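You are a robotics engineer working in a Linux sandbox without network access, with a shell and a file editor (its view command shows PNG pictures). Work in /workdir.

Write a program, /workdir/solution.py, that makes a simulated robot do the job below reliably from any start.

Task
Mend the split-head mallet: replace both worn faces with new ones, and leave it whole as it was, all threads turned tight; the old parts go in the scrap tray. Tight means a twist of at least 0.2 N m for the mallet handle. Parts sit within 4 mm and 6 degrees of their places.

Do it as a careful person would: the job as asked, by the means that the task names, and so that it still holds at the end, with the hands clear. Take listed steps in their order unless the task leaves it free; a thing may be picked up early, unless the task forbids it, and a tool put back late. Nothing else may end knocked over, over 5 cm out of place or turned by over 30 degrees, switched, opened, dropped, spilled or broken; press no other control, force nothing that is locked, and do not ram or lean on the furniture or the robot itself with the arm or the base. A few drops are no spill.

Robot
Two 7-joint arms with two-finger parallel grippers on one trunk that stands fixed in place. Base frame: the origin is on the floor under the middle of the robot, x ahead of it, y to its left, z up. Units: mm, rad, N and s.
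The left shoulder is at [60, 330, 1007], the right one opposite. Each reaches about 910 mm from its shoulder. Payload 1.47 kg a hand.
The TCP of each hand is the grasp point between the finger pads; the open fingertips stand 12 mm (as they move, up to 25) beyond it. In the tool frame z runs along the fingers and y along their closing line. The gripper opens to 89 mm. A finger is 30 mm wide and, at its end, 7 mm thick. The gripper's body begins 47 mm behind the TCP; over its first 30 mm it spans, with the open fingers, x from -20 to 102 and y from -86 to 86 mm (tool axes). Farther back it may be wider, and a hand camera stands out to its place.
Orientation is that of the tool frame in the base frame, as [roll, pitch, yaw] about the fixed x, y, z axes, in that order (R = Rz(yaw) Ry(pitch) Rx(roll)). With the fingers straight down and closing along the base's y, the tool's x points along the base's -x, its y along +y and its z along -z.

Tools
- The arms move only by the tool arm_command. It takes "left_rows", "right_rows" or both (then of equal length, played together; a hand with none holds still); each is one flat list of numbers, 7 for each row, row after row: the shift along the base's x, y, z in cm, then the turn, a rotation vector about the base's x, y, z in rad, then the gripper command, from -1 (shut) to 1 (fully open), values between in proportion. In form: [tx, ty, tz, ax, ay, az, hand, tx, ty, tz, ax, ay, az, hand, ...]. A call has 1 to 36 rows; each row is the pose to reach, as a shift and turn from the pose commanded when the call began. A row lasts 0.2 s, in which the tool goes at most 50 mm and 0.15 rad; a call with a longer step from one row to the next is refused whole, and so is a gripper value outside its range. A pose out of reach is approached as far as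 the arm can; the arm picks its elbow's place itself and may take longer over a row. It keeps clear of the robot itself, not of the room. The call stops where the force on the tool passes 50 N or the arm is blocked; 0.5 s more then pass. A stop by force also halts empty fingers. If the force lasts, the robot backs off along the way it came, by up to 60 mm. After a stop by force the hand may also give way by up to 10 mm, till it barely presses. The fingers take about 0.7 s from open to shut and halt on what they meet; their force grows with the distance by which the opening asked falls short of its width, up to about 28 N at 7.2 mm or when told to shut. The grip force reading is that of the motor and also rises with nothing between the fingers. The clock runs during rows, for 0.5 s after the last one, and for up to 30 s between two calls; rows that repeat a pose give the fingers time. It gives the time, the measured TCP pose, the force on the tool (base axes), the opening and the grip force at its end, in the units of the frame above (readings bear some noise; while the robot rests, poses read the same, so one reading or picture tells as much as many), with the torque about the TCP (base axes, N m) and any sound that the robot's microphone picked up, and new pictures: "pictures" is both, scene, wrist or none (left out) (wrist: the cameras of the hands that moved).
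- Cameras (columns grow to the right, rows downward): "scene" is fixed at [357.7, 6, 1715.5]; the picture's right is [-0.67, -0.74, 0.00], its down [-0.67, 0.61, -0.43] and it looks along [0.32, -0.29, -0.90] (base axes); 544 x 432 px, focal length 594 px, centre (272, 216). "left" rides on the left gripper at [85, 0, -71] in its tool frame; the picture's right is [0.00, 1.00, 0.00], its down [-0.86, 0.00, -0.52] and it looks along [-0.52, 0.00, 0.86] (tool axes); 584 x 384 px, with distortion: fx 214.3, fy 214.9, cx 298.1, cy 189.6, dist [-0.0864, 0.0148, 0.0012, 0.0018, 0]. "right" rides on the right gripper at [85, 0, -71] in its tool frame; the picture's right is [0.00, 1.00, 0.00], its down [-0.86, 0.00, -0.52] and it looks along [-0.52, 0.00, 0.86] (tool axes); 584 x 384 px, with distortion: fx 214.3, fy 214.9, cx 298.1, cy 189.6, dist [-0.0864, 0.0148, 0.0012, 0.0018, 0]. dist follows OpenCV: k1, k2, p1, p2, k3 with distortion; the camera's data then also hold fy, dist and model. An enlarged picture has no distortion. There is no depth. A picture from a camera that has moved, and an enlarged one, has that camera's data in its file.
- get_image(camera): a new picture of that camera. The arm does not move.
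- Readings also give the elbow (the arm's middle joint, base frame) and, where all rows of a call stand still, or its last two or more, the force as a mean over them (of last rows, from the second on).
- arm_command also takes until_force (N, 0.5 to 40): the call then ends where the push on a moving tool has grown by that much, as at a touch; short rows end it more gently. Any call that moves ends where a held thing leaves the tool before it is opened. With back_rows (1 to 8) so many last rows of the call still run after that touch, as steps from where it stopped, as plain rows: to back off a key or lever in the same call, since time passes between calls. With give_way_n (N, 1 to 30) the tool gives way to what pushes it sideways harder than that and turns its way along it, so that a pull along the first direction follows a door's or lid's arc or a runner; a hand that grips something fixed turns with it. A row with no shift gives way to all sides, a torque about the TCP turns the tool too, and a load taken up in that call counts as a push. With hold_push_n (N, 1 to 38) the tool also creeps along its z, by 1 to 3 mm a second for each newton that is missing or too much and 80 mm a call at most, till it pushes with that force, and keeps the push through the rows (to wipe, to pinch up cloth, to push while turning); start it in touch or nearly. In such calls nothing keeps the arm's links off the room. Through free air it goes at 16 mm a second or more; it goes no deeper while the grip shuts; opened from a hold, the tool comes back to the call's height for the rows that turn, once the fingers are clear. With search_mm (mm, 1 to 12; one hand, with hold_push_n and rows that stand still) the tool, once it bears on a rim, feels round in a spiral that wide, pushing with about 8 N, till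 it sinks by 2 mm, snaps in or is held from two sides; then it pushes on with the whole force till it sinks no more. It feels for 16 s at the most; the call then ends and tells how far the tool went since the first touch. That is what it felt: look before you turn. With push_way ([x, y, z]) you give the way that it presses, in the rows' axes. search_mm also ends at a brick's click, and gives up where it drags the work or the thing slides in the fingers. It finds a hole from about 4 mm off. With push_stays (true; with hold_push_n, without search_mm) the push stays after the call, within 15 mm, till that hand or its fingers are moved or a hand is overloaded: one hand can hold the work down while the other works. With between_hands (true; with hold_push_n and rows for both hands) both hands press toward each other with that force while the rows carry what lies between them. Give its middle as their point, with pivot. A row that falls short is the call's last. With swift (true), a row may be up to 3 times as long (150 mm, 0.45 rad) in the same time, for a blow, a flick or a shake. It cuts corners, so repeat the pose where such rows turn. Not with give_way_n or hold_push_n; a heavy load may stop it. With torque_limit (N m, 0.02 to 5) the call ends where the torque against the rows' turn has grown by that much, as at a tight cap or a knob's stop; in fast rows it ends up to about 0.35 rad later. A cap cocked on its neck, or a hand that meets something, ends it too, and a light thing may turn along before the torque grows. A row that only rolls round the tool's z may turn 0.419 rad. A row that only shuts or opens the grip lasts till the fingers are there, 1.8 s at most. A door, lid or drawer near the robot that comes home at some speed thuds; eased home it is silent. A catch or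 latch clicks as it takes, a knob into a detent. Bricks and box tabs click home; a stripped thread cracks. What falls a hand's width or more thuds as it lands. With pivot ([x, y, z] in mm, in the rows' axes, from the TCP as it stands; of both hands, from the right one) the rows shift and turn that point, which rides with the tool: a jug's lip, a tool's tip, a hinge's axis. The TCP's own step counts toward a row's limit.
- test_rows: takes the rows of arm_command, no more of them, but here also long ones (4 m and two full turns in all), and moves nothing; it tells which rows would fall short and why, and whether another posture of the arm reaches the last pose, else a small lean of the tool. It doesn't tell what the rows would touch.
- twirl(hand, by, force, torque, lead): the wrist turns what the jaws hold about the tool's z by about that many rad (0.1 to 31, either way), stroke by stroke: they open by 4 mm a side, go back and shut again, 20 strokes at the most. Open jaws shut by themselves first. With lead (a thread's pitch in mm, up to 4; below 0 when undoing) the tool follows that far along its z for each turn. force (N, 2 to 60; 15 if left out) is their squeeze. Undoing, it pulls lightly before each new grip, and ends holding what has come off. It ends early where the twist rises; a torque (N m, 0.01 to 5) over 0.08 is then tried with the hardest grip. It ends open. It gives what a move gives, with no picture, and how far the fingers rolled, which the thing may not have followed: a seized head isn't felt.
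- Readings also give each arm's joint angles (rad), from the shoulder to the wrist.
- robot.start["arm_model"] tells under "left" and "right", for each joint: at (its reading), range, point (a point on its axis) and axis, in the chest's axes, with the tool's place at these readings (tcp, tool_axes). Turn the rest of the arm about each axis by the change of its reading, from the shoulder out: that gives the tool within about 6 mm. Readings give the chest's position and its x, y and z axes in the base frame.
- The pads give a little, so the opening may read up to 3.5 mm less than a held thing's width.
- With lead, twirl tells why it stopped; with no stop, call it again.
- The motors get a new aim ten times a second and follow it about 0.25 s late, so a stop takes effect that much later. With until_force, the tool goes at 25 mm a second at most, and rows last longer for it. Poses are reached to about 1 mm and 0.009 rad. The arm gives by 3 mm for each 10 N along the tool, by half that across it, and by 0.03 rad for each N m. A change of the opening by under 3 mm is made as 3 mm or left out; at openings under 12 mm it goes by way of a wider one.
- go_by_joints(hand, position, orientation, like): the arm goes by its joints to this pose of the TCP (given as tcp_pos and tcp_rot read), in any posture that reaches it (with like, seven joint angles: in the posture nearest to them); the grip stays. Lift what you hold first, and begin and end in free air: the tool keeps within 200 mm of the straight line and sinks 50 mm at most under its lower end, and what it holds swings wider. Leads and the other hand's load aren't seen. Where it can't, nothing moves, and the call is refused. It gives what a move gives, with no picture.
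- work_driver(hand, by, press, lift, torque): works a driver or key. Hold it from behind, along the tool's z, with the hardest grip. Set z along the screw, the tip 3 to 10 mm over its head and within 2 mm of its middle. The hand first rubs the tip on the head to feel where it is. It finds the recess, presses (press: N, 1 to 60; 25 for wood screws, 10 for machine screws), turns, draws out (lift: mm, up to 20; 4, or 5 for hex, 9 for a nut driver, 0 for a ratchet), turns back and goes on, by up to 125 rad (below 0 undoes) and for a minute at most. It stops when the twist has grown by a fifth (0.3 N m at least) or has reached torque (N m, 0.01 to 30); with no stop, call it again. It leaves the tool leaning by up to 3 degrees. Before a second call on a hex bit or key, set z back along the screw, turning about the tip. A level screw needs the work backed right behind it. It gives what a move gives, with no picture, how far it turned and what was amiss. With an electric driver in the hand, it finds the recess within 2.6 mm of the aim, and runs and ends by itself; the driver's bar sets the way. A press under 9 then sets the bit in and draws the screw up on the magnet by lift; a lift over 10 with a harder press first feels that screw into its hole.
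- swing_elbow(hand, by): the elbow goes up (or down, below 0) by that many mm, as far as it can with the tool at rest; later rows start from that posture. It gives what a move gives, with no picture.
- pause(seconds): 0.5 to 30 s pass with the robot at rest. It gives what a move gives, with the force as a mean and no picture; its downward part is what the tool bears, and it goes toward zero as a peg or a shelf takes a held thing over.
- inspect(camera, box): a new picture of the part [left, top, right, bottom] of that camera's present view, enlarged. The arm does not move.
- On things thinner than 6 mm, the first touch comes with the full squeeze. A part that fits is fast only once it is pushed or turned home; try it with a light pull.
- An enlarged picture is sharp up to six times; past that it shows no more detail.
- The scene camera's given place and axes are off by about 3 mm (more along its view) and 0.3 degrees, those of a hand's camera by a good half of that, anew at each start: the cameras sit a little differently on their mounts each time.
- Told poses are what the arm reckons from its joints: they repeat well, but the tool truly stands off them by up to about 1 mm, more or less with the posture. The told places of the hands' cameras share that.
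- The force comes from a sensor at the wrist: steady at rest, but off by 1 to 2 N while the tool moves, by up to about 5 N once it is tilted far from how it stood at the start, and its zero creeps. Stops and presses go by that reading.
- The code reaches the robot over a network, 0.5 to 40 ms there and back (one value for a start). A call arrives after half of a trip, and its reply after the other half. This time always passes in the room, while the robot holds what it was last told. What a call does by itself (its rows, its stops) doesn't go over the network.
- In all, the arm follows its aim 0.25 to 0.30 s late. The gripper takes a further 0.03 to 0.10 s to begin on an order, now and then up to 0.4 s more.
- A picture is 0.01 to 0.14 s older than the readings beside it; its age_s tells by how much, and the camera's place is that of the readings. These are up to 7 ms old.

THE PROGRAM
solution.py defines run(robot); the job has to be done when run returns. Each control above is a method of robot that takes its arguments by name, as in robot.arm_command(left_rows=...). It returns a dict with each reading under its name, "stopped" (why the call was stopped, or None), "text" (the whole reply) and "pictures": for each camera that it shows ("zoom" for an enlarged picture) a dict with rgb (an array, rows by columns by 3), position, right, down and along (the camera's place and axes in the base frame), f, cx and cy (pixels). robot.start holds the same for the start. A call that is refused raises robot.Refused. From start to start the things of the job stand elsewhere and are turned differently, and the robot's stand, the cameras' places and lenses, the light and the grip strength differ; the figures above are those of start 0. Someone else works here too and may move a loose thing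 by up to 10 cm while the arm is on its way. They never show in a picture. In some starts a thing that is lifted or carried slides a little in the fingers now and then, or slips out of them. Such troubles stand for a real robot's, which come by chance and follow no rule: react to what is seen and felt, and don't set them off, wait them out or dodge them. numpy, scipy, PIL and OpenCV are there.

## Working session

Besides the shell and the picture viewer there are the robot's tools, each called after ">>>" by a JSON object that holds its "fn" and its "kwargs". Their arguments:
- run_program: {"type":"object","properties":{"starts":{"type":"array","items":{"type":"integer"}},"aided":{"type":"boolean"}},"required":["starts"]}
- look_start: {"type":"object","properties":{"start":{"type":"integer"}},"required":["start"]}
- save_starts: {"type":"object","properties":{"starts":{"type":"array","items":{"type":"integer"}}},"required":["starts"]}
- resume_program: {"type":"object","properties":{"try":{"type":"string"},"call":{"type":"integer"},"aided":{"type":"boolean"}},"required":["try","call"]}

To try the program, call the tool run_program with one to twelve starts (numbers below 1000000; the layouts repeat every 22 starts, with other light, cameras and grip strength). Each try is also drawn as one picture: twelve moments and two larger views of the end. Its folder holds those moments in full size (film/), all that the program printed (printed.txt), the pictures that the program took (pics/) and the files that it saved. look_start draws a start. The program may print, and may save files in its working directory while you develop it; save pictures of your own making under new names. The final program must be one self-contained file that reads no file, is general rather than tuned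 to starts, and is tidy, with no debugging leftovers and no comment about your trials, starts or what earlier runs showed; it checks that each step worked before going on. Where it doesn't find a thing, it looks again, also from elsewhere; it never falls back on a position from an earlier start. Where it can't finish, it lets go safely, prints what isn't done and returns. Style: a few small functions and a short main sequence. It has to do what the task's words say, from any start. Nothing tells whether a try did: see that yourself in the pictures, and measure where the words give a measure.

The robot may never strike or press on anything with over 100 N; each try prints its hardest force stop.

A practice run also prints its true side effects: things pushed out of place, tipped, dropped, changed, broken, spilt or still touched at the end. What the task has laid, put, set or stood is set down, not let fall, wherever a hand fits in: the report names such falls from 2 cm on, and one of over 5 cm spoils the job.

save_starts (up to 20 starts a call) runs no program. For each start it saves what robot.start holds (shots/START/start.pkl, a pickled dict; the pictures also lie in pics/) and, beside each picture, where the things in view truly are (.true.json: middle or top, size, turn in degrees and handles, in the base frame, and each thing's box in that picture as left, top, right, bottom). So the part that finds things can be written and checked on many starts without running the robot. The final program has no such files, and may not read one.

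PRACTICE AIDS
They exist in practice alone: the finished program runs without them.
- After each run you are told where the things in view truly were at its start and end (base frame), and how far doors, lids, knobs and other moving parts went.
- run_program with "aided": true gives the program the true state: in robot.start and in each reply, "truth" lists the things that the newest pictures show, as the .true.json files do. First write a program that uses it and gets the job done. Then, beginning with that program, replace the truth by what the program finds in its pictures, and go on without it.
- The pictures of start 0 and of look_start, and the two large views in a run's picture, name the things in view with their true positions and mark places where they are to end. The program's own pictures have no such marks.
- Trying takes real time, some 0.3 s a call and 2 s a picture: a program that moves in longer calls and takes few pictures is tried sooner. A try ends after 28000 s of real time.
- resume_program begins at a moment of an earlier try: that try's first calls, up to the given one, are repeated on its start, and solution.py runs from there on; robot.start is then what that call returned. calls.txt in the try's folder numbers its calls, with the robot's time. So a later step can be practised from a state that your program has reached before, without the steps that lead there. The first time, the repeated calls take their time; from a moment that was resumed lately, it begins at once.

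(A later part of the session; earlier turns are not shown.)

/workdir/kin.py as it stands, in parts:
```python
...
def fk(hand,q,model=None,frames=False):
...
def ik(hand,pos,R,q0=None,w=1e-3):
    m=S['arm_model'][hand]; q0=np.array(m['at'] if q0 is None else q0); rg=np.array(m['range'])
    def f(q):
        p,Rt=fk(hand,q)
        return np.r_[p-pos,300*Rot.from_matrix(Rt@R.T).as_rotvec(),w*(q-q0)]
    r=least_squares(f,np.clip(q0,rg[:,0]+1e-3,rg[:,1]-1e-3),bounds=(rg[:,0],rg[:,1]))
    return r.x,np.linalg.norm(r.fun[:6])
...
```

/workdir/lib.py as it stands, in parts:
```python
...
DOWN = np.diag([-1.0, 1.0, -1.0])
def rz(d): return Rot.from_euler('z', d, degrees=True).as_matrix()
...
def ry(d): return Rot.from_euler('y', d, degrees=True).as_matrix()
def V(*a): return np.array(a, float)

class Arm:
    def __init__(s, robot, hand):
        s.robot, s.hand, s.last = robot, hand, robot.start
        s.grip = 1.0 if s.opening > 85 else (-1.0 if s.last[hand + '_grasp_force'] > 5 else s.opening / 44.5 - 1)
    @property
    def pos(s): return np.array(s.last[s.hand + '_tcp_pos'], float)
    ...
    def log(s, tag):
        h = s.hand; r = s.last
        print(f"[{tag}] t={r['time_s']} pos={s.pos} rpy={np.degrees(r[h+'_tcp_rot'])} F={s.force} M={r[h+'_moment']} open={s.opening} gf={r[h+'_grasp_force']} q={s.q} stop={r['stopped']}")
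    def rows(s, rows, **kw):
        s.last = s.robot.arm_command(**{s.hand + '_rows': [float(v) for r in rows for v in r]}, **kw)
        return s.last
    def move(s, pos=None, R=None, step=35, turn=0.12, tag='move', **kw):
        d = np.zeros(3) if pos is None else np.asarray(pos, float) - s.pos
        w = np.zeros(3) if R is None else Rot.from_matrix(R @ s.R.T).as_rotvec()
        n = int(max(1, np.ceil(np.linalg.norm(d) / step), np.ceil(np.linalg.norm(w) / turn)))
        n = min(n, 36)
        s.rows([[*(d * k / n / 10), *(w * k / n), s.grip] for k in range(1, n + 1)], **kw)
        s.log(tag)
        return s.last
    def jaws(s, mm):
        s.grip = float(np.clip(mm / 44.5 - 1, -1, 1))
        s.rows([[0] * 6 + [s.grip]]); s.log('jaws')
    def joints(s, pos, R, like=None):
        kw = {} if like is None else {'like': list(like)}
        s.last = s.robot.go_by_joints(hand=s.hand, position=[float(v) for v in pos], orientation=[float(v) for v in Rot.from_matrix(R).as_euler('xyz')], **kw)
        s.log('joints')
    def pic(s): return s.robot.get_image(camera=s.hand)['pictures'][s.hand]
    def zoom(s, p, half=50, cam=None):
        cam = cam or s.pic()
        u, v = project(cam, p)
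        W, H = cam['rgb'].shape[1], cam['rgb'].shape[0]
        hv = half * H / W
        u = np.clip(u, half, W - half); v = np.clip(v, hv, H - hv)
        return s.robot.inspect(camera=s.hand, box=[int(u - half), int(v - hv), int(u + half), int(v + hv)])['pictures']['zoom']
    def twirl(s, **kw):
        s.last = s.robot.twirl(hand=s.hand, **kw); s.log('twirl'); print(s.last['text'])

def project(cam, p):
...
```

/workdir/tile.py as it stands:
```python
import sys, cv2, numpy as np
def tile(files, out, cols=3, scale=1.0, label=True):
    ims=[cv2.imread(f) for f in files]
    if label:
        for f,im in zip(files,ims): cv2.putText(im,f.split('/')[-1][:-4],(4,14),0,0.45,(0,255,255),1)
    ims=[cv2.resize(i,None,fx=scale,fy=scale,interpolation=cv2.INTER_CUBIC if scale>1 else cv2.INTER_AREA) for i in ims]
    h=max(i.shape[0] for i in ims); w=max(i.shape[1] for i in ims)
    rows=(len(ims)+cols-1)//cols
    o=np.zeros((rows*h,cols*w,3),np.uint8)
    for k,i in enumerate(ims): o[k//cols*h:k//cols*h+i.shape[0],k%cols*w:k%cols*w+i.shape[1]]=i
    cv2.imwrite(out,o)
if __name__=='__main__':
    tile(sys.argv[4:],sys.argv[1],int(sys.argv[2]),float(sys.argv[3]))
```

```bash
cd /workdir; head -12 runs/005_start0/printed.txt | cut -c1-300; tail -14 runs/005_start0/calls.txt; python3 tile.py pics/t.png 2 1 $(ls runs/005_start0/pics/*.png | tail -n 4)
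```

```text
[tw] t=61.8 pos=[ 706.4 -229.9  991.3] rpy=[-179.68    0.52   81.82] F=[-0.1 -0.2  0. ] M=[0.03, -0.02, 0.0] open=40.7 gf=0.0 q=[-2.52 -0.92  2.09  0.91  0.76  1.63 -1.57] stop=None
ingers rolled: -6.283
strokes: 3
    {'name': 'mallet jaw', 'centre': [705.0, -230.0, 793.0], 'size': [76.0, 49.0, 33.0], 'yaw': -88.0, 'tilt': 0, 'foot_top_z': [776.0, 810.0]}
    {'name': 'mallet handle', 'centre': [705.0, -230.0, 919.0], 'size': [28.0, 30.0, 215.0], 'yaw': 82.0, 'tilt': 0, 'foot_top_z': [812.0, 1027.0]}
    {'name': 'mallet crown', 'centre': [705.0, -230.0, 787.0], 'size': [76.0, 49.0, 70.0], 'yaw': -88.0, 'tilt': 0, 'foot_top_z': [752.0, 822.0]}
[tw] t=95.6 pos=[ 705.7 -228.6  993.1] rpy=[179.79   0.57  81.93] F=[ 0.   0.1 -0.1] M=[-0.01, 0.01, 0.0] open=40.7 gf=0.0 q=[-2.48 -0.98  1.94  0.92  0.88  1.67 -1.61] stop=None
ingers rolled: -6.283
strokes: 3
    {'name': 'mallet jaw', 'centre': [705.0, -230.0, 793.0], 'size': [76.0, 49.0, 33.0], 'yaw': -88.0, 'tilt': 0, 'foot_top_z': [776.0, 810.0]}
    {'name': 'mallet handle', 'centre': [705.0, -230.0, 921.0], 'size': [28.0, 30.0, 215.0], 'yaw': 82.0, 'tilt': 0, 'foot_top_z': [814.0, 1029.0]}
    {'name': 'mallet crown', 'centre': [705.0, -230.0, 787.0], 'size': [76.0, 49.0, 70.0], 'yaw': -88.0, 'tilt': 0, 'foot_top_z': [752.0, 822.0]}
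23 61.8 s twirl
24 61.8 s get_image
25 95.6 s twirl
26 95.7 s get_image
27 129.7 s twirl
28 129.7 s get_image
29 148.2 s twirl
30 148.2 s get_image
31 148.2 s get_image
32 148.2 s inspect
33 148.2 s get_image
34 149.8 s arm_command
35 149.8 s inspect
36 149.8 s get_image
```

View /workdir/pics/t.png

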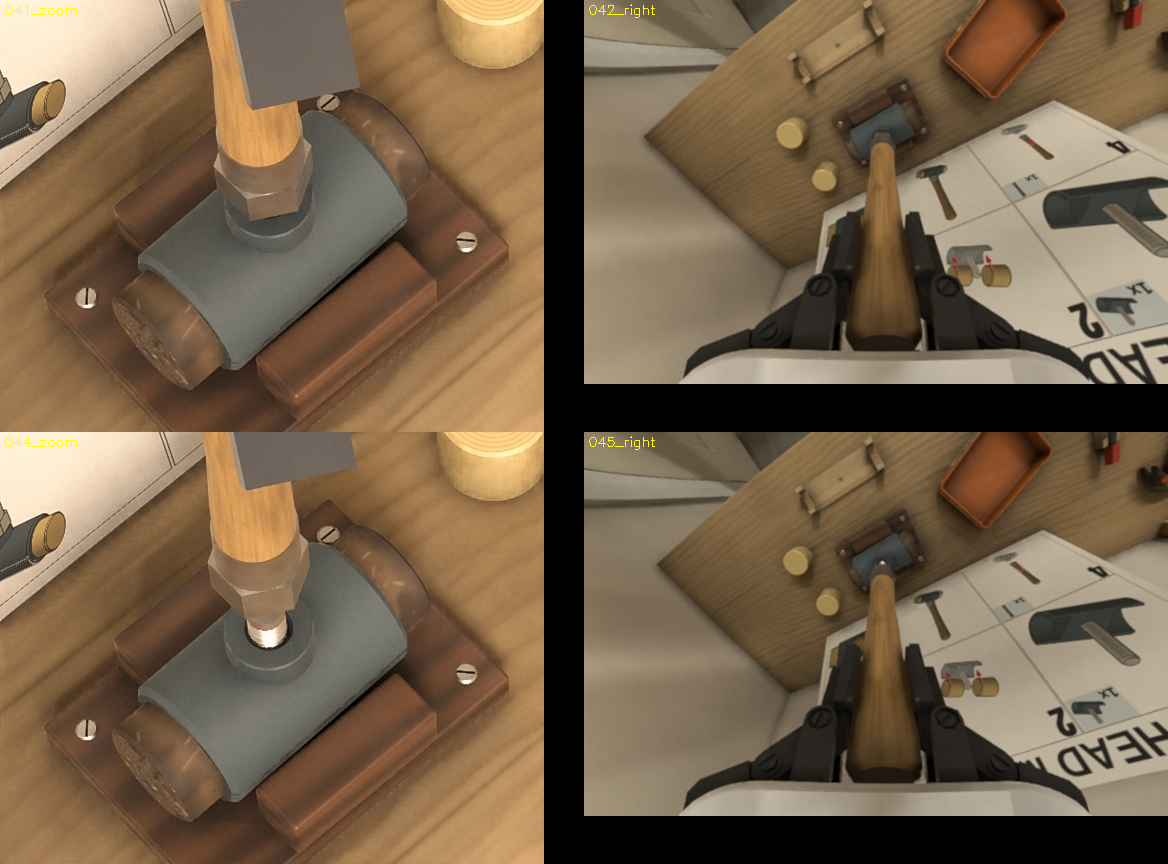

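```bash
cd /workdir; cat > meas.py <<'EOF'
import json, numpy as np, cv2
from lib import project
def load(p):
    c=json.load(open(p+'.json'))
    for k in ('position','right','down','along'): c[k]=np.array(c[k])
    c['rgb']=cv2.imread(p+'.png')[:,:,::-1].copy()
    return c
def ray(c,u,v):
    K=np.array([[c['f'],0,c['cx']],[0,c.get('fy',c['f']),c['cy']],[0,0,1]])
    x,y=cv2.undistortPointsIter(np.array([[[u,v]]],float),K,np.array(c.get('dist',[0]*5),float),None,None,(3,50,1e-9))[0,0]
    d=x*c['right']+y*c['down']+c['along']; return d/np.linalg.norm(d)
def onz(c,u,v,z):
    d=ray(c,u,v); return c['position']+d*(z-c['position'][2])/d[2]
def tri(*obs):
    A=np.zeros((3,3)); b=np.zeros(3)
    for c,u,v in obs:
        d=ray(c,u,v); P=np.eye(3)-np.outer(d,d); A+=P; b+=P@c['position']
    return np.linalg.solve(A,b)
def ortho(c,z,x0,x1,y0,y1,s=2,grid=20):
    xs=np.arange(x1,x0,-1/s); ys=np.arange(y1,y0,-1/s)
    X,Y=np.meshgrid(xs,ys,indexing='ij')
    uv=project(c,np.dstack([X,Y,np.full_like(X,z)])).astype(np.float32)
    o=cv2.remap(np.ascontiguousarray(c['rgb'][:,:,::-1]),uv[...,0],uv[...,1],cv2.INTER_CUBIC)
    if grid:
        for x in range(int(np.ceil(x0/grid)*grid),int(x1),grid):
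            r=int((x1-x)*s); cv2.line(o,(0,r),(8,r),(0,255,255),1); cv2.putText(o,str(x),(10,r+4),0,0.35,(0,255,255),1)
            for y in range(int(np.ceil(y0/grid)*grid),int(y1),grid): cv2.circle(o,(int((y1-y)*s),r),1,(255,255,0),-1)
        for y in range(int(np.ceil(y0/grid)*grid),int(y1),grid*2):
            k=int((y1-y)*s); cv2.putText(o,str(y),(k-12,12),0,0.35,(0,255,255),1)
    return o
EOF
python3 -c "
from meas import *
c=load('runs/004_start0/pics/002_right')
cv2.imwrite('pics/t.png',ortho(c,740,470,920,-640,200,s=2))
"
```

```text
(no output)
```

View /workdir/pics/t.png

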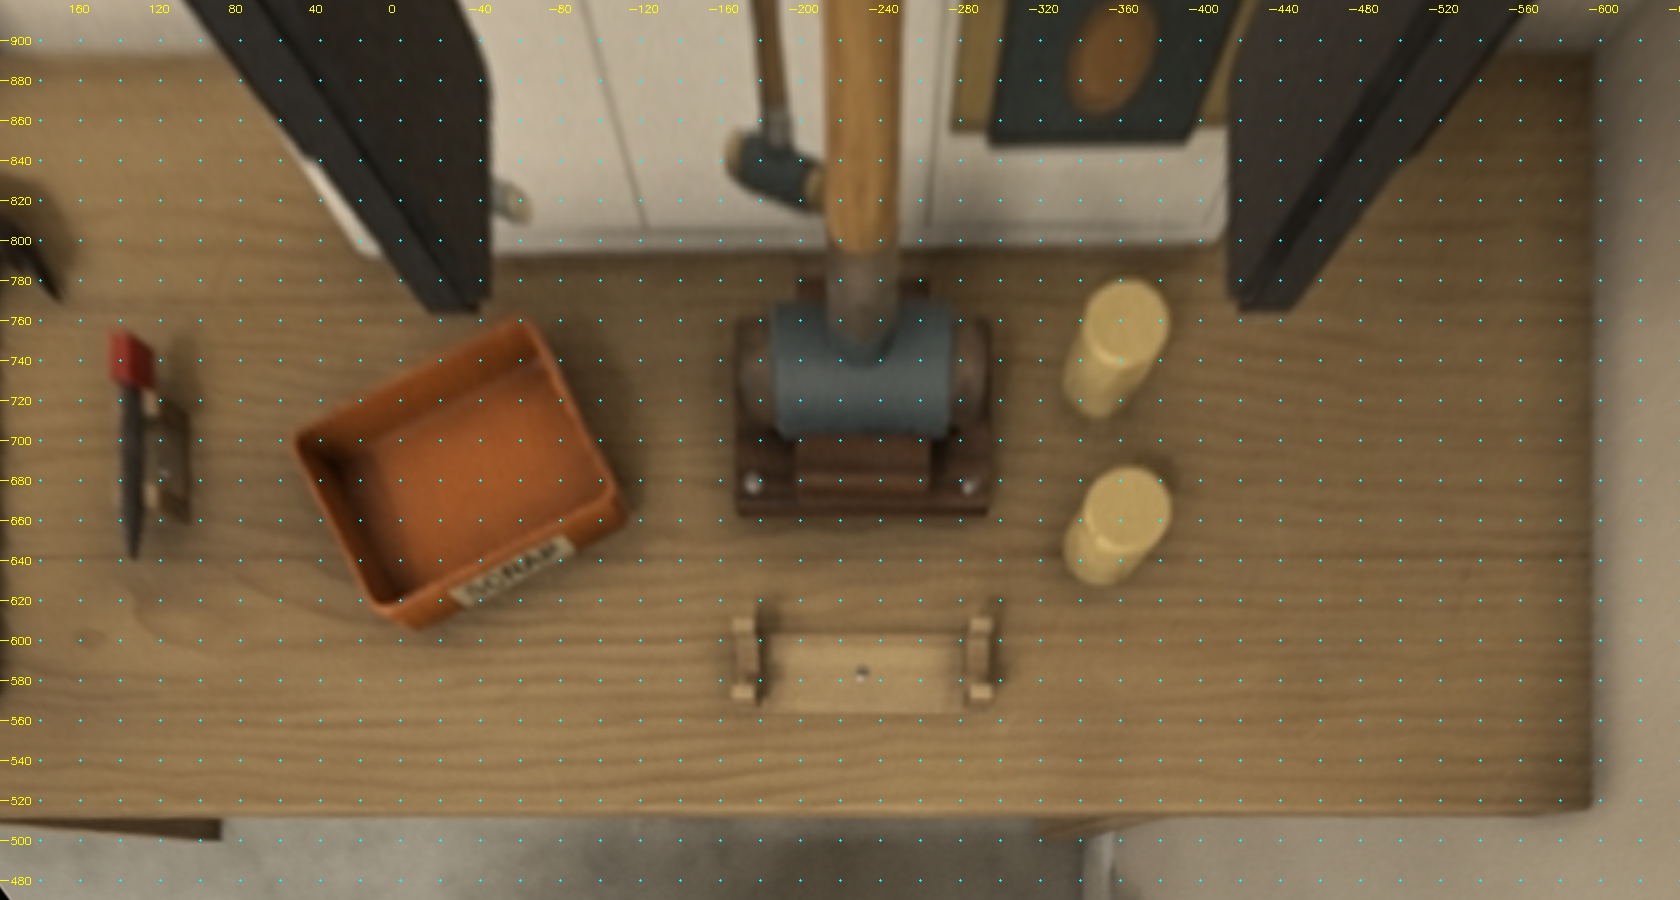

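```bash
cd /workdir; cat >> lib.py <<'EOF'
def aim(az, tilt=0.0):
    return rz(az) @ ry(-tilt) @ np.diag([1.0, -1.0, -1.0])
def tip(w): return 12 + np.sqrt(55 ** 2 - (35.465 - (89 - w) / 2) ** 2) - 42.04
def show(r, *names):
    for t in r['truth']:
        if t['name'] in names: print('   ', t['name'], t.get('centre'), t['yaw'], t.get('tilt'), t.get('foot_top_z'))
EOF
cat > k2.py <<'EOF'
from kin import *
from lib import *
print(aim(0,90), aim(-90,0), rz(90)@DOWN)
q0=[0.1,0.6,0,1.3,0,1.2,0]
def t(tag,hand,p,R,q0=q0):
    q,e=ik(hand,np.array(p,float),R,q0); _,_,pts=fk(hand,q,frames=True)
    print(tag,np.round(q,2),round(e,1),'elbow',pts[3].round(),'wrist',pts[5].round())
for M in (-230,-130):
    print(M)
    t('survey','right',[560,-250,1020],aim(0,45))
    t('top','right',[705,M,1000],aim(-90))
    t('rseat','right',[705,M-61,788],aim(-90,-25))
    for rho in (0,10,15,20): t(f'lseat{rho}','right',[705-12*np.sin(np.radians(rho)),M+61,788],ry(-rho)@aim(90,-25))
    t('lworn','right',[705,M+55,792],aim(90,0))
    t('lworn','right',[705,M+55,792],aim(-90,0))
    for ti in (0,10,20): t(f'tray{ti}','right',[680,M+240,780],aim(35,ti))
    t('near','right',[570,M-104,783],aim(0,65))
    t('far','right',[830,M-305,783],aim(-25,65))
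    t('left','left',[705,M,880],aim(-40,90),[0.7,0.6,0,1.3,0,0,0])
    t('leftpark','left',[560,M+350,815],aim(-20,90),[0.7,0.6,0,1.3,0,0,0])
EOF
python3 k2.py
```

```text
[[ 0.  0.  1.]
 [ 0. -1.  0.]
 [ 1.  0. -0.]] [[ 0. -1.  0.]
 [-1. -0.  0.]
 [ 0.  0. -1.]] [[-0. -1.  0.]
 [-1.  0.  0.]
 [ 0.  0. -1.]]
-230
survey [-0.   -0.29  0.13  2.53 -0.47  0.13  0.57] 0.0 elbow [  26. -323. 1303.] wrist [ 340. -291. 1149.]
top [ 0.4   0.74 -0.48  0.94  0.32  1.52  1.59] 0.0 elbow [ 284. -261. 1191.] wrist [ 629. -231. 1247.]
rseat [ 0.08  0.86 -0.22  1.35  0.69  1.1   1.13] 0.0 elbow [ 315. -322. 1160.] wrist [ 636. -366. 1025.]
lseat0 [ 0.32  1.06  0.12  0.95 -0.52  1.34 -1.01] 0.0 elbow [ 325. -236. 1104.] wrist [ 641. -102. 1029.]
lseat10 [ 0.32  0.9   0.09  1.28 -0.63  1.08 -0.82] 0.0 elbow [ 306. -242. 1149.] wrist [ 606. -112. 1020.]
lseat15 [ 0.34  0.84  0.07  1.39 -0.69  0.97 -0.71] 0.0 elbow [ 298. -243. 1164.] wrist [ 590. -117. 1015.]
lseat20 [ 0.35  0.8   0.04  1.49 -0.77  0.87 -0.59] 0.0 elbow [ 290. -242. 1174.] wrist [ 575. -122. 1009.]
lworn [-0.    0.9   0.36  1.27 -0.33  1.03 -1.17] 0.0 elbow [ 320. -312. 1151.] wrist [ 635. -205. 1039.]
lworn [ 0.54  0.93 -0.48  1.26  0.44  1.06  1.59] 0.0 elbow [ 297. -215. 1146.] wrist [ 629. -176. 1039.]
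tray0 [ 0.46  1.11  0.09  0.87 -0.08  1.17 -0.08] 0.0 elbow [ 314. -199. 1090.] wrist [ 614.  -29. 1027.]
tray10 [ 0.41  0.92  0.13  1.26 -0.11  0.79 -0.06] 0.0 elbow [ 300. -218. 1142.] wrist [ 581.  -54. 1010.]
tray20 [ 0.38  0.83  0.14  1.51 -0.11  0.46 -0.06] 0.0 elbow [ 291. -229. 1166.] wrist [550. -75. 986.]
near [ 0.02  0.82 -0.03  2.53 -0.01 -1.34  0.02] 0.0 elbow [ 310. -327. 1169.] wrist [ 314. -336.  818.]
far [ 0.08  1.26 -0.44  1.37  0.28 -0.49  0.29] 0.0 elbow [ 354. -329. 1053.] wrist [ 590. -447.  821.]
left [ 0.73  1.54 -0.02  0.72  0.05 -0.69 -0.02] 0.0 elbow [280. 134. 963.] wrist [515. -72. 804.]
leftpark [ 0.97  1.24 -0.52  2.26  0.38 -1.66  0.57] 0.0 elbow [ 247.  105. 1060.] wrist [342. 243. 751.]
-130
survey [-0.   -0.29  0.13  2.53 -0.47  0.13  0.57] 0.0 elbow [  26. -323. 1303.] wrist [ 340. -291. 1149.]
top [ 0.44  0.93 -0.43  0.59  0.35  1.66  1.77] 0.0 elbow [ 308. -238. 1144.] wrist [ 630. -145. 1247.]
rseat [ 0.2   0.85 -0.16  1.37  0.68  1.    1.27] 0.0 elbow [ 311. -287. 1162.] wrist [ 632. -275. 1021.]
lseat0 [ 0.59  1.38 -0.39  0.4  -0.    1.56 -1.1 ] 13.9 elbow [ 318. -181. 1015.] wrist [ 621.   -5. 1025.]
lseat10 [ 0.54  1.12 -0.02  0.87 -0.47  1.27 -0.84] 0.0 elbow [ 307. -184. 1087.] wrist [ 605.  -11. 1020.]
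lseat15 [ 0.52  1.03  0.03  1.05 -0.58  1.15 -0.71] 0.0 elbow [ 301. -190. 1113.] wrist [ 590.  -17. 1015.]
lseat20 [ 0.52  0.97  0.03  1.18 -0.68  1.05 -0.59] 0.0 elbow [ 294. -194. 1130.] wrist [ 575.  -22. 1009.]
lworn [ 0.2   1.04  0.34  1.01 -0.32  1.14 -1.06] 0.0 elbow [ 329. -259. 1114.] wrist [ 639. -112. 1039.]
lworn [ 0.72  1.12 -0.7   0.99  0.66  1.22  1.68] 0.0 elbow [ 294. -170. 1097.] wrist [ 629.  -84. 1039.]
tray0 [ 0.62  1.37  0.01  0.4  -0.01  1.31  0.01] 27.5 elbow [ 303. -158. 1014.] wrist [ 589.   45. 1022.]
tray10 [ 0.59  1.24  0.07  0.68 -0.07  1.05  0.03] 0.0 elbow [ 302. -163. 1053.] wrist [ 585.   41. 1010.]
tray20 [ 0.56  1.03  0.09  1.14 -0.12  0.63  0.07] 0.0 elbow [ 293. -178. 1114.] wrist [555.  16. 986.]
near [ 0.4   0.82 -0.06  2.49  0.32 -1.28  0.1 ] 0.0 elbow [ 291. -235. 1169.] wrist [ 314. -242.  819.]
far [ 0.39  1.28 -0.61  1.45  0.53 -0.44  0.32] 0.0 elbow [ 343. -246. 1049.] wrist [ 590. -349.  822.]
left [ 0.51  1.26  0.1   1.31 -0.18 -0.99 -0.  ] 0.0 elbow [ 314.  180. 1048.] wrist [516.  29. 804.]
leftpark [-0.44  1.23  0.5   2.36 -0.54 -1.66 -0.6 ] 0.0 elbow [ 335.  430. 1061.] wrist [313. 264. 752.]
```

```bash
cd /workdir; python3 - <<'EOF'
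s=open('lib.py').read()
s=s.replace('''        s.robot, s.hand, s.last = robot, hand, robot.start
''','''        s.robot, s.hand, s.last = robot, hand, robot.start
        s.sync()
''')
s=s.replace('''    def rows(s, rows, **kw):
        s.last = s.robot.arm_command(**{s.hand + '_rows': [float(v) for r in rows for v in r]}, **kw)
        return s.last
''','''    def sync(s): s.cp, s.cR = s.pos, s.R
    def rows(s, rows, **kw):
        s.last = s.robot.arm_command(**{s.hand + '_rows': [float(v) for r in rows for v in r]}, **kw)
        s.cp = s.cp + 10 * np.array(rows[-1][:3]); s.cR = Rot.from_rotvec(rows[-1][3:6]).as_matrix() @ s.cR
        if s.last['stopped'] or 'hold_push_n' in kw: s.sync()
        return s.last
''')
s=s.replace("np.asarray(pos, float) - s.pos","np.asarray(pos, float) - s.cp").replace("R @ s.R.T","R @ s.cR.T")
s=s.replace("        s.log('joints')","        s.sync(); s.log('joints')").replace("s.log('twirl'); print(s.last['text'])","s.sync(); s.log('twirl'); print(s.last['text'].split('chest axes')[1][53:])")
s=s.replace('''pos={s.pos} rpy={np.degrees(r[h+'_tcp_rot'])}''','''pos={s.pos} err={s.pos-s.cp} rerr={np.degrees(Rot.from_matrix(s.R@s.cR.T).as_rotvec())}''')
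s=s.replace('''f"[{tag}] t''','''f"[{h[0]} {tag}] t''')
open('lib.py','w').write(s)
EOF
cat > exp.py <<'EOF'
def run(robot):
    a = Arm(robot, 'right'); b = Arm(robot, 'left')
    M = V(*[t for t in robot.start['truth'] if t['name'] == 'mallet jaw'][0]['centre'][:2], 0)
    b.joints(V(520, 250, 1000), aim(-30, 78), [0.3, 0.4, 0, 1.9, 0, -0.5, 0])
    a.joints(V(580, -250, 1060), aim(0, 45), [0.1, 0, 0, 2, 0, 0.3, 0])
    a.pic()
    for i in range(3): a.rows([[0] * 6 + [1]]); a.log('still')
    a.move(M + [-90, 0, 1040], aim(-90))
    a.jaws(60)
    a.move(M + [-70, 0, 985], aim(-90))
    a.pic()
    a.move(M + [0, 0, 985], aim(-90), step=15)
    for i in range(3): a.rows([[0] * 6 + [a.grip]]); a.log('still')
    a.pic()
    a.twirl(by=-31, force=30, lead=-1.75)
    show(robot.get_image(camera='scene'), 'mallet handle', 'mallet crown', 'mallet jaw')
    a.grip = -1
    R = aim(-40, 78)
    b.jaws(60)
    b.move(M + [0, 0, 890] - 90 * R[:, 2], R)
    b.pic()
    b.move(M + [0, 0, 890], R, step=15)
    b.pic()
    robot.get_image(camera='scene')
EOF
cat lib.py exp.py > solution.py
```

```text
(no output)
```

>>> {"fn": "run_program", "kwargs": {"starts": [5], "aided": true}}

```text
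start 5: the program ran to its end; ended at 27 s after 23 calls; force stops 0; side effects: sm handle is still touched; picture: runs/006_start5/film.png
truly, at the start (base frame, mm): new face middle [700.0, -354.0, 757.0], turned 141.0 degrees; new face middle [663.0, -238.0, 757.0], turned 57.0 degrees; mallet jaw middle [705.0, -130.0, 793.0], turned -90.0 degrees; mallet handle middle [705.0, -130.0, 917.0], turned -90.0 degrees; worn face middle [705.0, -95.0, 776.0], turned -177.0 degrees; worn face middle [705.0, -165.0, 776.0], turned -165.0 degrees; scrap top [646.0, 59.0, 744.0], turned -50.0 degrees; scrap tray middle [646.0, 59.0, 753.0], turned -50.0 degrees
truly, at the end (base frame, mm): new face middle [700.0, -354.0, 757.0], turned 141.0 degrees; new face middle [663.0, -238.0, 757.0], turned 57.0 degrees; mallet jaw middle [709.0, -130.0, 793.0], turned -90.0 degrees; mallet handle middle [728.0, -130.0, 916.0], turned -90.0 degrees; worn face middle [706.0, -95.0, 776.0], turned 180.0 degrees; worn face middle [706.0, -165.0, 776.0], turned 180.0 degrees; scrap top [646.0, 59.0, 744.0], turned -50.0 degrees; mallet crown middle [708.0, -130.0, 787.0], turned -90.0 degrees; mallet leaflet middle [842.0, -201.0, 890.0], turned -89.0 degrees; scrap tray middle [646.0, 59.0, 753.0], turned -50.0 degrees; nail set middle [684.0, 216.0, 756.0], turned -90.0 degrees
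 -129.5 1041.5] err=[0.1 0.5 1.5] rerr=[-0.29 -0.43 -0.01] F=[-0.6  0.1 -0.6] M=[-0.02, -0.09, 0.0] open=88.8 gf=0.2 q=[ 0.03  0.43  0.44  1.3  -0.19  1.45  2.03] stop=None
[r jaws] t=14.1 pos=[ 614.8 -129.9 1040.4] err=[-0.2  0.1  0.4] rerr=[-0.29 -0.43 -0.01] F=[-0.7  0.  -0.2] M=[0.0, -0.1, 0.0] open=60.0 gf=0.1 q=[ 0.03  0.43  0.44  1.3  -0.19  1.45  2.03] stop=None
[r move] t=15.0 pos=[ 634.6 -129.6  984.9] err=[-0.4  0.4 -0.1] rerr=[-0.4  -0.32  0.05] F=[-0.5  0.   0.1] M=[0.0, -0.07, 0.0] open=60.0 gf=0.0 q=[ 0.04  0.51  0.41  1.35 -0.21  1.33  2.03] stop=None
[r move] t=16.6 pos=[ 705.8 -130.1  985.5] err=[ 0.8 -0.1  0.5] rerr=[-0.17 -0.38 -0.01] F=[-1.3 -0.3  0.4] M=[0.0, -0.14, -0.02] open=60.0 gf=0.0 q=[ 0.16  0.87  0.35  0.73 -0.27  1.56  1.97] stop=None
[r still] t=17.3 pos=[ 705.7 -130.1  985.5] err=[ 0.7 -0.1  0.5] rerr=[-0.29 -0.49 -0.01] F=[-1.3 -0.2  0.7] M=[-0.01, -0.16, -0.01] open=60.0 gf=0.1 q=[ 0.16  0.87  0.35  0.74 -0.27  1.56  1.97] stop=None
[r still] t=18.1 pos=[ 705.7 -130.1  985.5] err=[ 0.7 -0.1  0.5] rerr=[-0.29 -0.49 -0.01] F=[-1.2  0.   0.6] M=[-0.03, -0.15, -0.01] open=60.0 gf=0.1 q=[ 0.16  0.87  0.35  0.74 -0.27  1.56  1.97] stop=None
[r still] t=18.8 pos=[ 705.7 -130.2  985.5] err=[ 0.7 -0.2  0.5] rerr=[-0.29 -0.49 -0.01] F=[-1.3 -0.1  0.7] M=[-0.01, -0.16, -0.01] open=60.0 gf=0.0 q=[ 0.16  0.87  0.35  0.74 -0.27  1.56  1.97] stop=None
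[r twirl] t=21.2 pos=[ 704.4 -130.4  991.6] err=[0. 0. 0.] rerr=[0. 0. 0.] F=[-1.3  0.8  2.3] M=[-0.1, -0.18, 0.01] open=0.0 gf=22.9 q=[ 0.16  0.84  0.35  0.77 -0.27  1.54  1.97] stop=the jaws are shut, and hold nothing
, 1.0]]
fingers rolled: 0.0
strokes: 0
stopped: the jaws are shut, and hold nothing
    mallet jaw [709.0, -130.0, 793.0] -90.0 9 [773.0, 813.0]
    mallet handle [728.0, -130.0, 916.0] -90.0 9 [807.0, 1024.0]
    mallet crown [708.0, -130.0, 787.0] -90.0 9 [749.0, 826.0]
[l jaws] t=22.3 pos=[ 519.6  250.1 1000. ] err=[-0.3 -0.3  0.4] rerr=[ 0.06 -0.04 -0.07] F=[-1.8  0.9 -0.4] M=[-0.04, -0.13, 0.02] open=60.0 gf=0.1 q=[-0.13  0.13 -0.12  2.75 -0.82 -1.19  0.2 ] stop=None
[l move] t=25.1 pos=[637.6 -74.7 909.1] err=[ 0.04 -1.29  0.39] rerr=[-0.21 -0.1  -0.3 ] F=[-1.7  1.3  0.1] M=[-0.01, -0.05, 0.02] open=60.0 gf=0.1 q=[ 0.39  0.82  0.2   1.95 -0.17 -0.96 -0.09] stop=None
[l move] t=27.0 pos=[ 704.3 -131.1  890. ] err=[-0.7 -1.1  0. ] rerr=[-0.15  0.   -0.36] F=[-1.9  1.5 -0.3] M=[-0.04, -0.09, 0.02] open=60.0 gf=0.1 q=[ 0.44  1.06  0.21  1.5  -0.17 -0.76 -0.09] stop=None
```

```bash
cd /workdir; cat >> lib.py <<'EOF'
def exact(a, pos, R, n=2, **kw):
    a.move(pos, R, **kw)
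    for i in range(n):
        e = pos - a.pos; w = R @ a.R.T
        if np.linalg.norm(e) < 0.35 and Rot.from_matrix(w).magnitude() < 0.002: break
        a.move(a.cp + e, w @ a.cR, tag='fix')
        print('      left', a.pos - pos, np.degrees(Rot.from_matrix(a.R @ R.T).as_rotvec()))
EOF
cat > exp.py <<'EOF'
def run(robot):
    a = Arm(robot, 'right'); b = Arm(robot, 'left')
    M = V(*[t for t in robot.start['truth'] if t['name'] == 'mallet jaw'][0]['centre'][:2], 0)
    b.joints(V(520, 250, 1000), aim(-30, 78), [0.3, 0.4, 0, 1.9, 0, -0.5, 0])
    a.joints(V(580, -250, 1060), aim(0, 45), [0.1, 0, 0, 2, 0, 0.3, 0])
    a.pic()
    a.move(M + [-90, -90, 1040], aim(-90))
    a.jaws(60)
    a.move(M + [0, -70, 985], aim(-90))
    a.pic()
    exact(a, M + [0, 0, 985], aim(-90), n=3, step=15)
    a.pic()
    a.twirl(by=-31, force=30, lead=-1.75)
    show(robot.get_image(camera='scene'), 'mallet handle', 'mallet crown', 'mallet jaw')
    a.grip = -1
    R = aim(-40, 78)
    b.jaws(60)
    b.move(M + [0, 0, 890] - 90 * R[:, 2], R)
    b.pic()
    exact(b, M + [0, 0, 890], R, n=3, step=15)
    b.pic()
    robot.get_image(camera='scene')
EOF
cat lib.py exp.py > solution.py
```

```text
(no output)
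```

>>> {"fn": "run_program", "kwargs": {"starts": [5], "aided": true}}

```text
start 5: the program ran to its end; ended at 95 s after 23 calls; force stops 0; side effects: none; picture: runs/007_start5/film.png
truly, at the start (base frame, mm): new face middle [700.0, -354.0, 757.0], turned 141.0 degrees; new face middle [663.0, -238.0, 757.0], turned 57.0 degrees; mallet jaw middle [705.0, -130.0, 793.0], turned -90.0 degrees; mallet handle middle [705.0, -130.0, 917.0], turned -90.0 degrees; worn face middle [705.0, -95.0, 776.0], turned -177.0 degrees; worn face middle [705.0, -165.0, 776.0], turned -165.0 degrees; scrap top [646.0, 59.0, 744.0], turned -50.0 degrees; scrap tray middle [646.0, 59.0, 753.0], turned -50.0 degrees
truly, at the end (base frame, mm): new face middle [700.0, -354.0, 757.0], turned 141.0 degrees; new face middle [663.0, -238.0, 757.0], turned 57.0 degrees; mallet jaw middle [705.0, -130.0, 793.0], turned -88.0 degrees; mallet handle middle [705.0, -130.0, 922.0], turned 180.0 degrees; worn face middle [704.0, -95.0, 776.0], turned 3.0 degrees; worn face middle [706.0, -165.0, 776.0], turned 167.0 degrees; scrap top [646.0, 59.0, 744.0], turned -50.0 degrees; mallet leaflet middle [842.0, -201.0, 890.0], turned -89.0 degrees; scrap tray middle [646.0, 59.0, 753.0], turned -50.0 degrees; nail set middle [684.0, 216.0, 756.0], turned -90.0 degrees
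3 pos=[ 704.9 -130.   983.3] err=[ 0.   0.  -0.9] rerr=[-0.23 -0.12 -0.37] F=[-0.3 -0.3  0.4] M=[0.04, -0.04, 0.01] open=60.0 gf=0.1 q=[ 0.18  0.87  0.29  0.74 -0.22  1.56  1.95] stop=None
      left [-0.1  0.  -1.7] [-0.11 -0.03 -0.18]
[r fix] t=18.1 pos=[ 705.  -130.3  986.4] err=[ 0.  -0.3  0.5] rerr=[-0.34 -0.22 -0.55] F=[-0.6  0.2  0.2] M=[-0.03, -0.1, 0.0] open=60.0 gf=0.0 q=[ 0.18  0.87  0.29  0.73 -0.22  1.57  1.95] stop=None
      left [ 0.  -0.3  1.4] [-0.11 -0.09 -0.18]
[r fix] t=18.8 pos=[ 704.8 -130.1  984.6] err=[-0.2 -0.4  0.1] rerr=[-0.06 -0.01 -0.28] F=[-0.7  0.2  0.4] M=[-0.02, -0.1, 0.0] open=60.0 gf=0.0 q=[ 0.18  0.87  0.29  0.72 -0.22  1.57  1.94] stop=None
      left [-0.2 -0.1 -0.4] [0.29 0.21 0.28]
[r twirl] t=86.9 pos=[ 705.4 -130.3  989.6] err=[0. 0. 0.] rerr=[0. 0. 0.] F=[-0.4  0.   0.2] M=[-0.01, -0.06, 0.0] open=40.5 gf=0.1 q=[ 0.12  0.92  0.5   0.66 -0.39  1.62 -2.72] stop=None

fingers rolled: -17.279
strokes: 6
    mallet jaw [705.0, -130.0, 793.0] -88.0 0 [776.0, 810.0]
    mallet handle [705.0, -130.0, 922.0] 180.0 0 [814.0, 1029.0]
    mallet crown [705.0, -130.0, 787.0] -88.0 0 [752.0, 822.0]
[l jaws] t=88.0 pos=[519.8 250.3 999.8] err=[ 0.  -0.1  0. ] rerr=[ 0.05 -0.03 -0.06] F=[-2.1  1.1 -0.4] M=[-0.05, -0.13, 0.0] open=60.0 gf=0.1 q=[-0.05  0.14 -0.2   2.75 -0.83 -1.2   0.21] stop=None
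[l move] t=90.8 pos=[638.3 -74.  908.7] err=[ 0.74 -0.59 -0.01] rerr=[-0.1   0.11  0.22] F=[-2.3  1.4 -0.3] M=[-0.05, -0.11, 0.06] open=60.0 gf=0.1 q=[ 0.44  0.81  0.15  1.95 -0.16 -0.96 -0.04] stop=None
[l move] t=92.7 pos=[ 705.  -130.7  889.6] err=[ 0.  -0.7 -0.4] rerr=[-0.13  0.13  0.11] F=[-2.   1.4 -0.2] M=[-0.05, -0.1, 0.02] open=60.0 gf=0.0 q=[ 0.47  1.06  0.16  1.5  -0.16 -0.76 -0.04] stop=None
[l fix] t=93.5 pos=[ 705.3 -129.7  890.8] err=[ 0.3 -0.4  0.4] rerr=[-0.02 -0.24 -0.34] F=[-2.   1.3 -0.4] M=[-0.05, -0.12, 0.03] open=60.0 gf=0.1 q=[ 0.47  1.06  0.16  1.5  -0.18 -0.76 -0.04] stop=None
      left [0.3 0.3 0.8] [ 0.11 -0.37 -0.45]
[l fix] t=94.2 pos=[ 705.4 -129.9  889.5] err=[ 0.7 -0.3 -0.1] rerr=[-0.22 -0.19 -0.18] F=[-1.9  1.3 -0.3] M=[-0.05, -0.11, 0.03] open=60.0 gf=0.0 q=[ 0.47  1.06  0.16  1.5  -0.16 -0.76 -0.04] stop=None
      left [ 0.4  0.1 -0.5] [-0.2   0.04  0.16]
[l fix] t=95.0 pos=[ 704.  -130.3  889.7] err=[-0.3 -0.6 -0.4] rerr=[ 0.04  0.21 -0.03] F=[-2.   1.2 -0.2] M=[-0.05, -0.11, 0.04] open=60.0 gf=0.0 q=[ 0.48  1.05  0.16  1.51 -0.16 -0.75 -0.05] stop=None
      left [-1.  -0.3 -0.3] [0.26 0.4  0.15]
```

```bash
cd /workdir; cat runs/007_start5/calls.txt | tr '\n' ';'; python3 tile.py pics/t.png 3 1 $(ls runs/007_start5/pics/*.png | tail -n +4 | grep -v 0xx)
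```

```text
1 3.9 s go_by_joints;2 7.2 s go_by_joints;3 7.2 s get_image;4 10.7 s arm_command;5 11.9 s arm_command;6 14.0 s arm_command;7 14.0 s get_image;8 15.8 s arm_command;9 17.3 s arm_command;10 18.1 s arm_command;11 18.8 s arm_command;12 18.8 s get_image;13 86.9 s twirl;14 86.9 s get_image;15 88.0 s arm_command;16 90.8 s arm_command;17 90.8 s get_image;18 92.7 s arm_command;19 93.5 s arm_command;20 94.2 s arm_command;21 95.0 s arm_command;22 95.0 s get_image;23 95.0 s get_image;
```

View /workdir/pics/t.png

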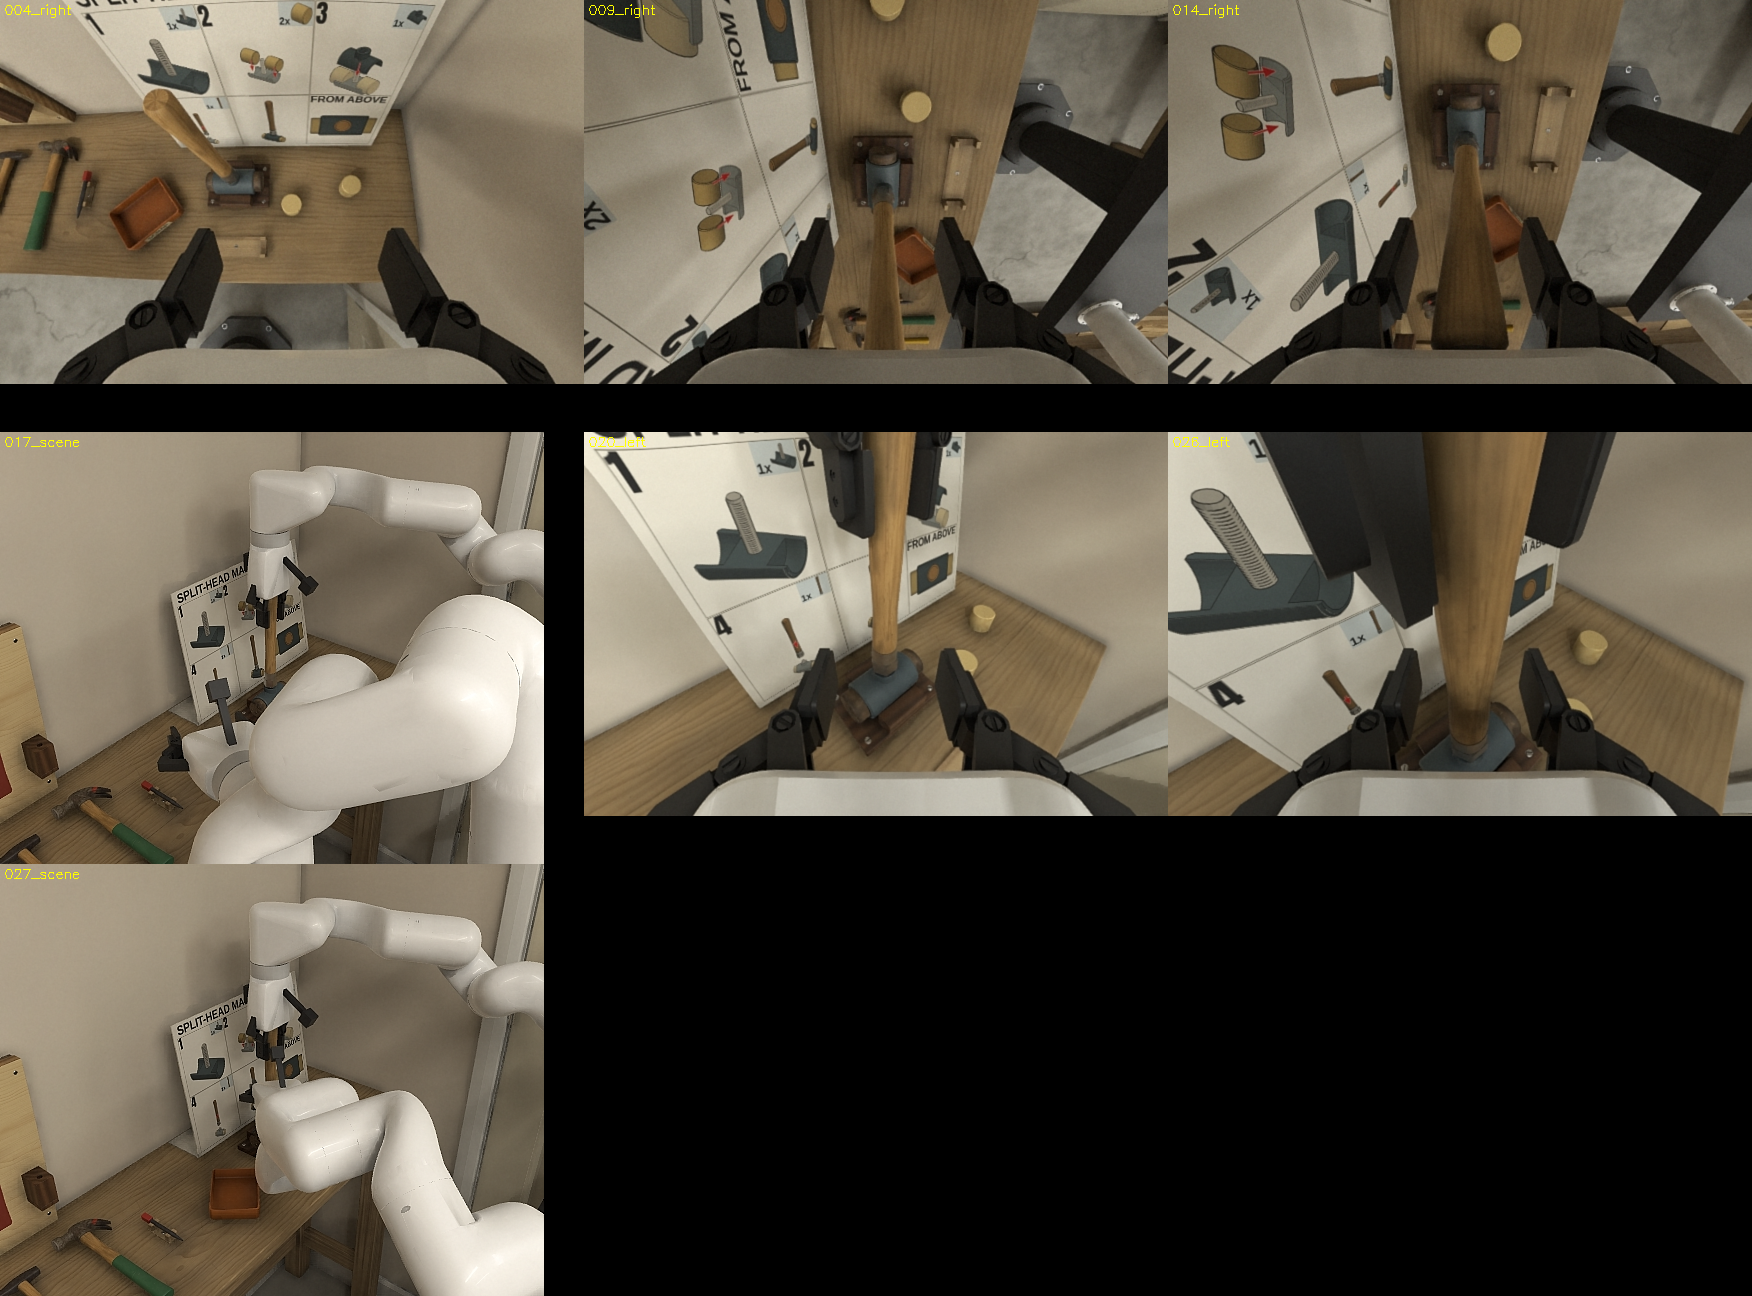

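```bash
cd /workdir; cat > exp.py <<'EOF'
def run(robot):
    a = Arm(robot, 'right'); b = Arm(robot, 'left')
    M = V(705, -130, 0)
    a.twirl(by=-31, force=30, lead=-1.75)
    show(robot.get_image(camera='scene'), 'mallet handle', 'mallet crown', 'mallet jaw')
    a.grip = -1
    az = np.degrees(np.arctan2(a.R[1, 0], a.R[0, 0])); print('az', az)
    a.move(V(*M[:2], a.cp[2]), aim(-40 if -130 < az < 50 else 140))
    R = aim(-40, 78)
    b.jaws(60)
    b.move(M + [0, 0, 885] - 90 * R[:, 2], R)
    b.move(M + [0, 0, 885], R, step=15)
    b.jaws(0)
    a.jaws(60)
    show(robot.get_image(camera='scene'), 'mallet handle', 'mallet crown', 'mallet jaw')
    a.move(a.cp + 60 * aim(-40)[:, 0] * [0, 1, 0] + [-5, 0, 0], None)
    show(robot.get_image(camera='scene'), 'mallet handle', 'mallet crown', 'mallet jaw')
    a.pic()
EOF
cat lib.py exp.py > solution.py
```

```text
(no output)
```

```bash
cd /workdir; cat > exp.py <<'EOF'
def run(robot):
    a = Arm(robot, 'right'); b = Arm(robot, 'left')
    M = V(705, -130, 0)
    a.twirl(by=-31, force=30, lead=-1.75)
    show(robot.get_image(camera='scene'), 'mallet handle', 'mallet crown', 'mallet jaw')
    a.grip = -1
    az = np.degrees(np.arctan2(a.R[1, 0], a.R[0, 0])); print('az', az)
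    print(robot.test_rows(right_rows=[v for k in range(1, 12) for v in [0, 0, 0.2 * k, 0, 0, 0, -1]])['text'])
    a.move(M + [0, 0, 1003], step=5)
    show(robot.get_image(camera='scene'), 'mallet handle', 'mallet crown', 'mallet jaw')
    H = M + [-100, 20, 1003]
    a.move(H, step=15)
    a.move(H, aim(-40))
    R = aim(-40, 75)
    b.jaws(60)
    b.move(H - [0, 0, 120] - 90 * R[:, 2], R)
    b.pic()
    b.move(H - [0, 0, 120], R, step=15)
    b.jaws(0)
    a.jaws(60)
    show(robot.get_image(camera='scene'), 'mallet handle', 'mallet crown', 'mallet jaw')
    a.move(H + [0, 0, 75])
    b.move(V(600, M[1] + 420, 883), aim(-15, 75))
    show(robot.get_image(camera='left'), 'mallet handle', 'mallet crown', 'mallet jaw')
    a.move(M + [-100, 0, 900], aim(0, 45))
    c = a.pic(); a.zoom(M + [0, 0, 790], 70, c)
    a.move(M + [0, 0, 870], aim(-90))
    a.jaws(45)
    c = a.pic(); a.zoom(M + [0, 0, 790], 70, c)
    a.move(M + [0, 0, 799.5 + tip(26)], step=10)
    a.jaws(0)
    c = a.pic(); a.zoom(M + [0, 0, 790], 70, c)
    a.move(a.cp + [0, 0, 55], step=8)
    c = a.pic(); a.zoom(M + [0, 0, 800], 90, c)
    show(a.robot.get_image(camera='right'), 'mallet crown', 'mallet jaw', 'worn face')
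    P = M + [-140, 105, 0]
    a.move(P + [0, 0, a.cp[2]])
    a.move(P + [0, 0, 799.5 + tip(26) - 30], step=15)
    a.move(a.cp - [0, 0, 10], step=2, until_force=3)
    a.jaws(45)
    a.move(a.cp + [0, 0, 90])
    a.move(M + [0, -20, 870], aim(-90))
    c = a.pic(); a.zoom(M + [0, 0, 790], 70, c)
    a.jaws(89)
    a.move(M + [-70, 0, 850], aim(0, 45))
    c = a.pic(); a.zoom(M + [0, 0, 790], 70, c)
EOF
cat lib.py exp.py > solution.py
```

```text
(no output)
```

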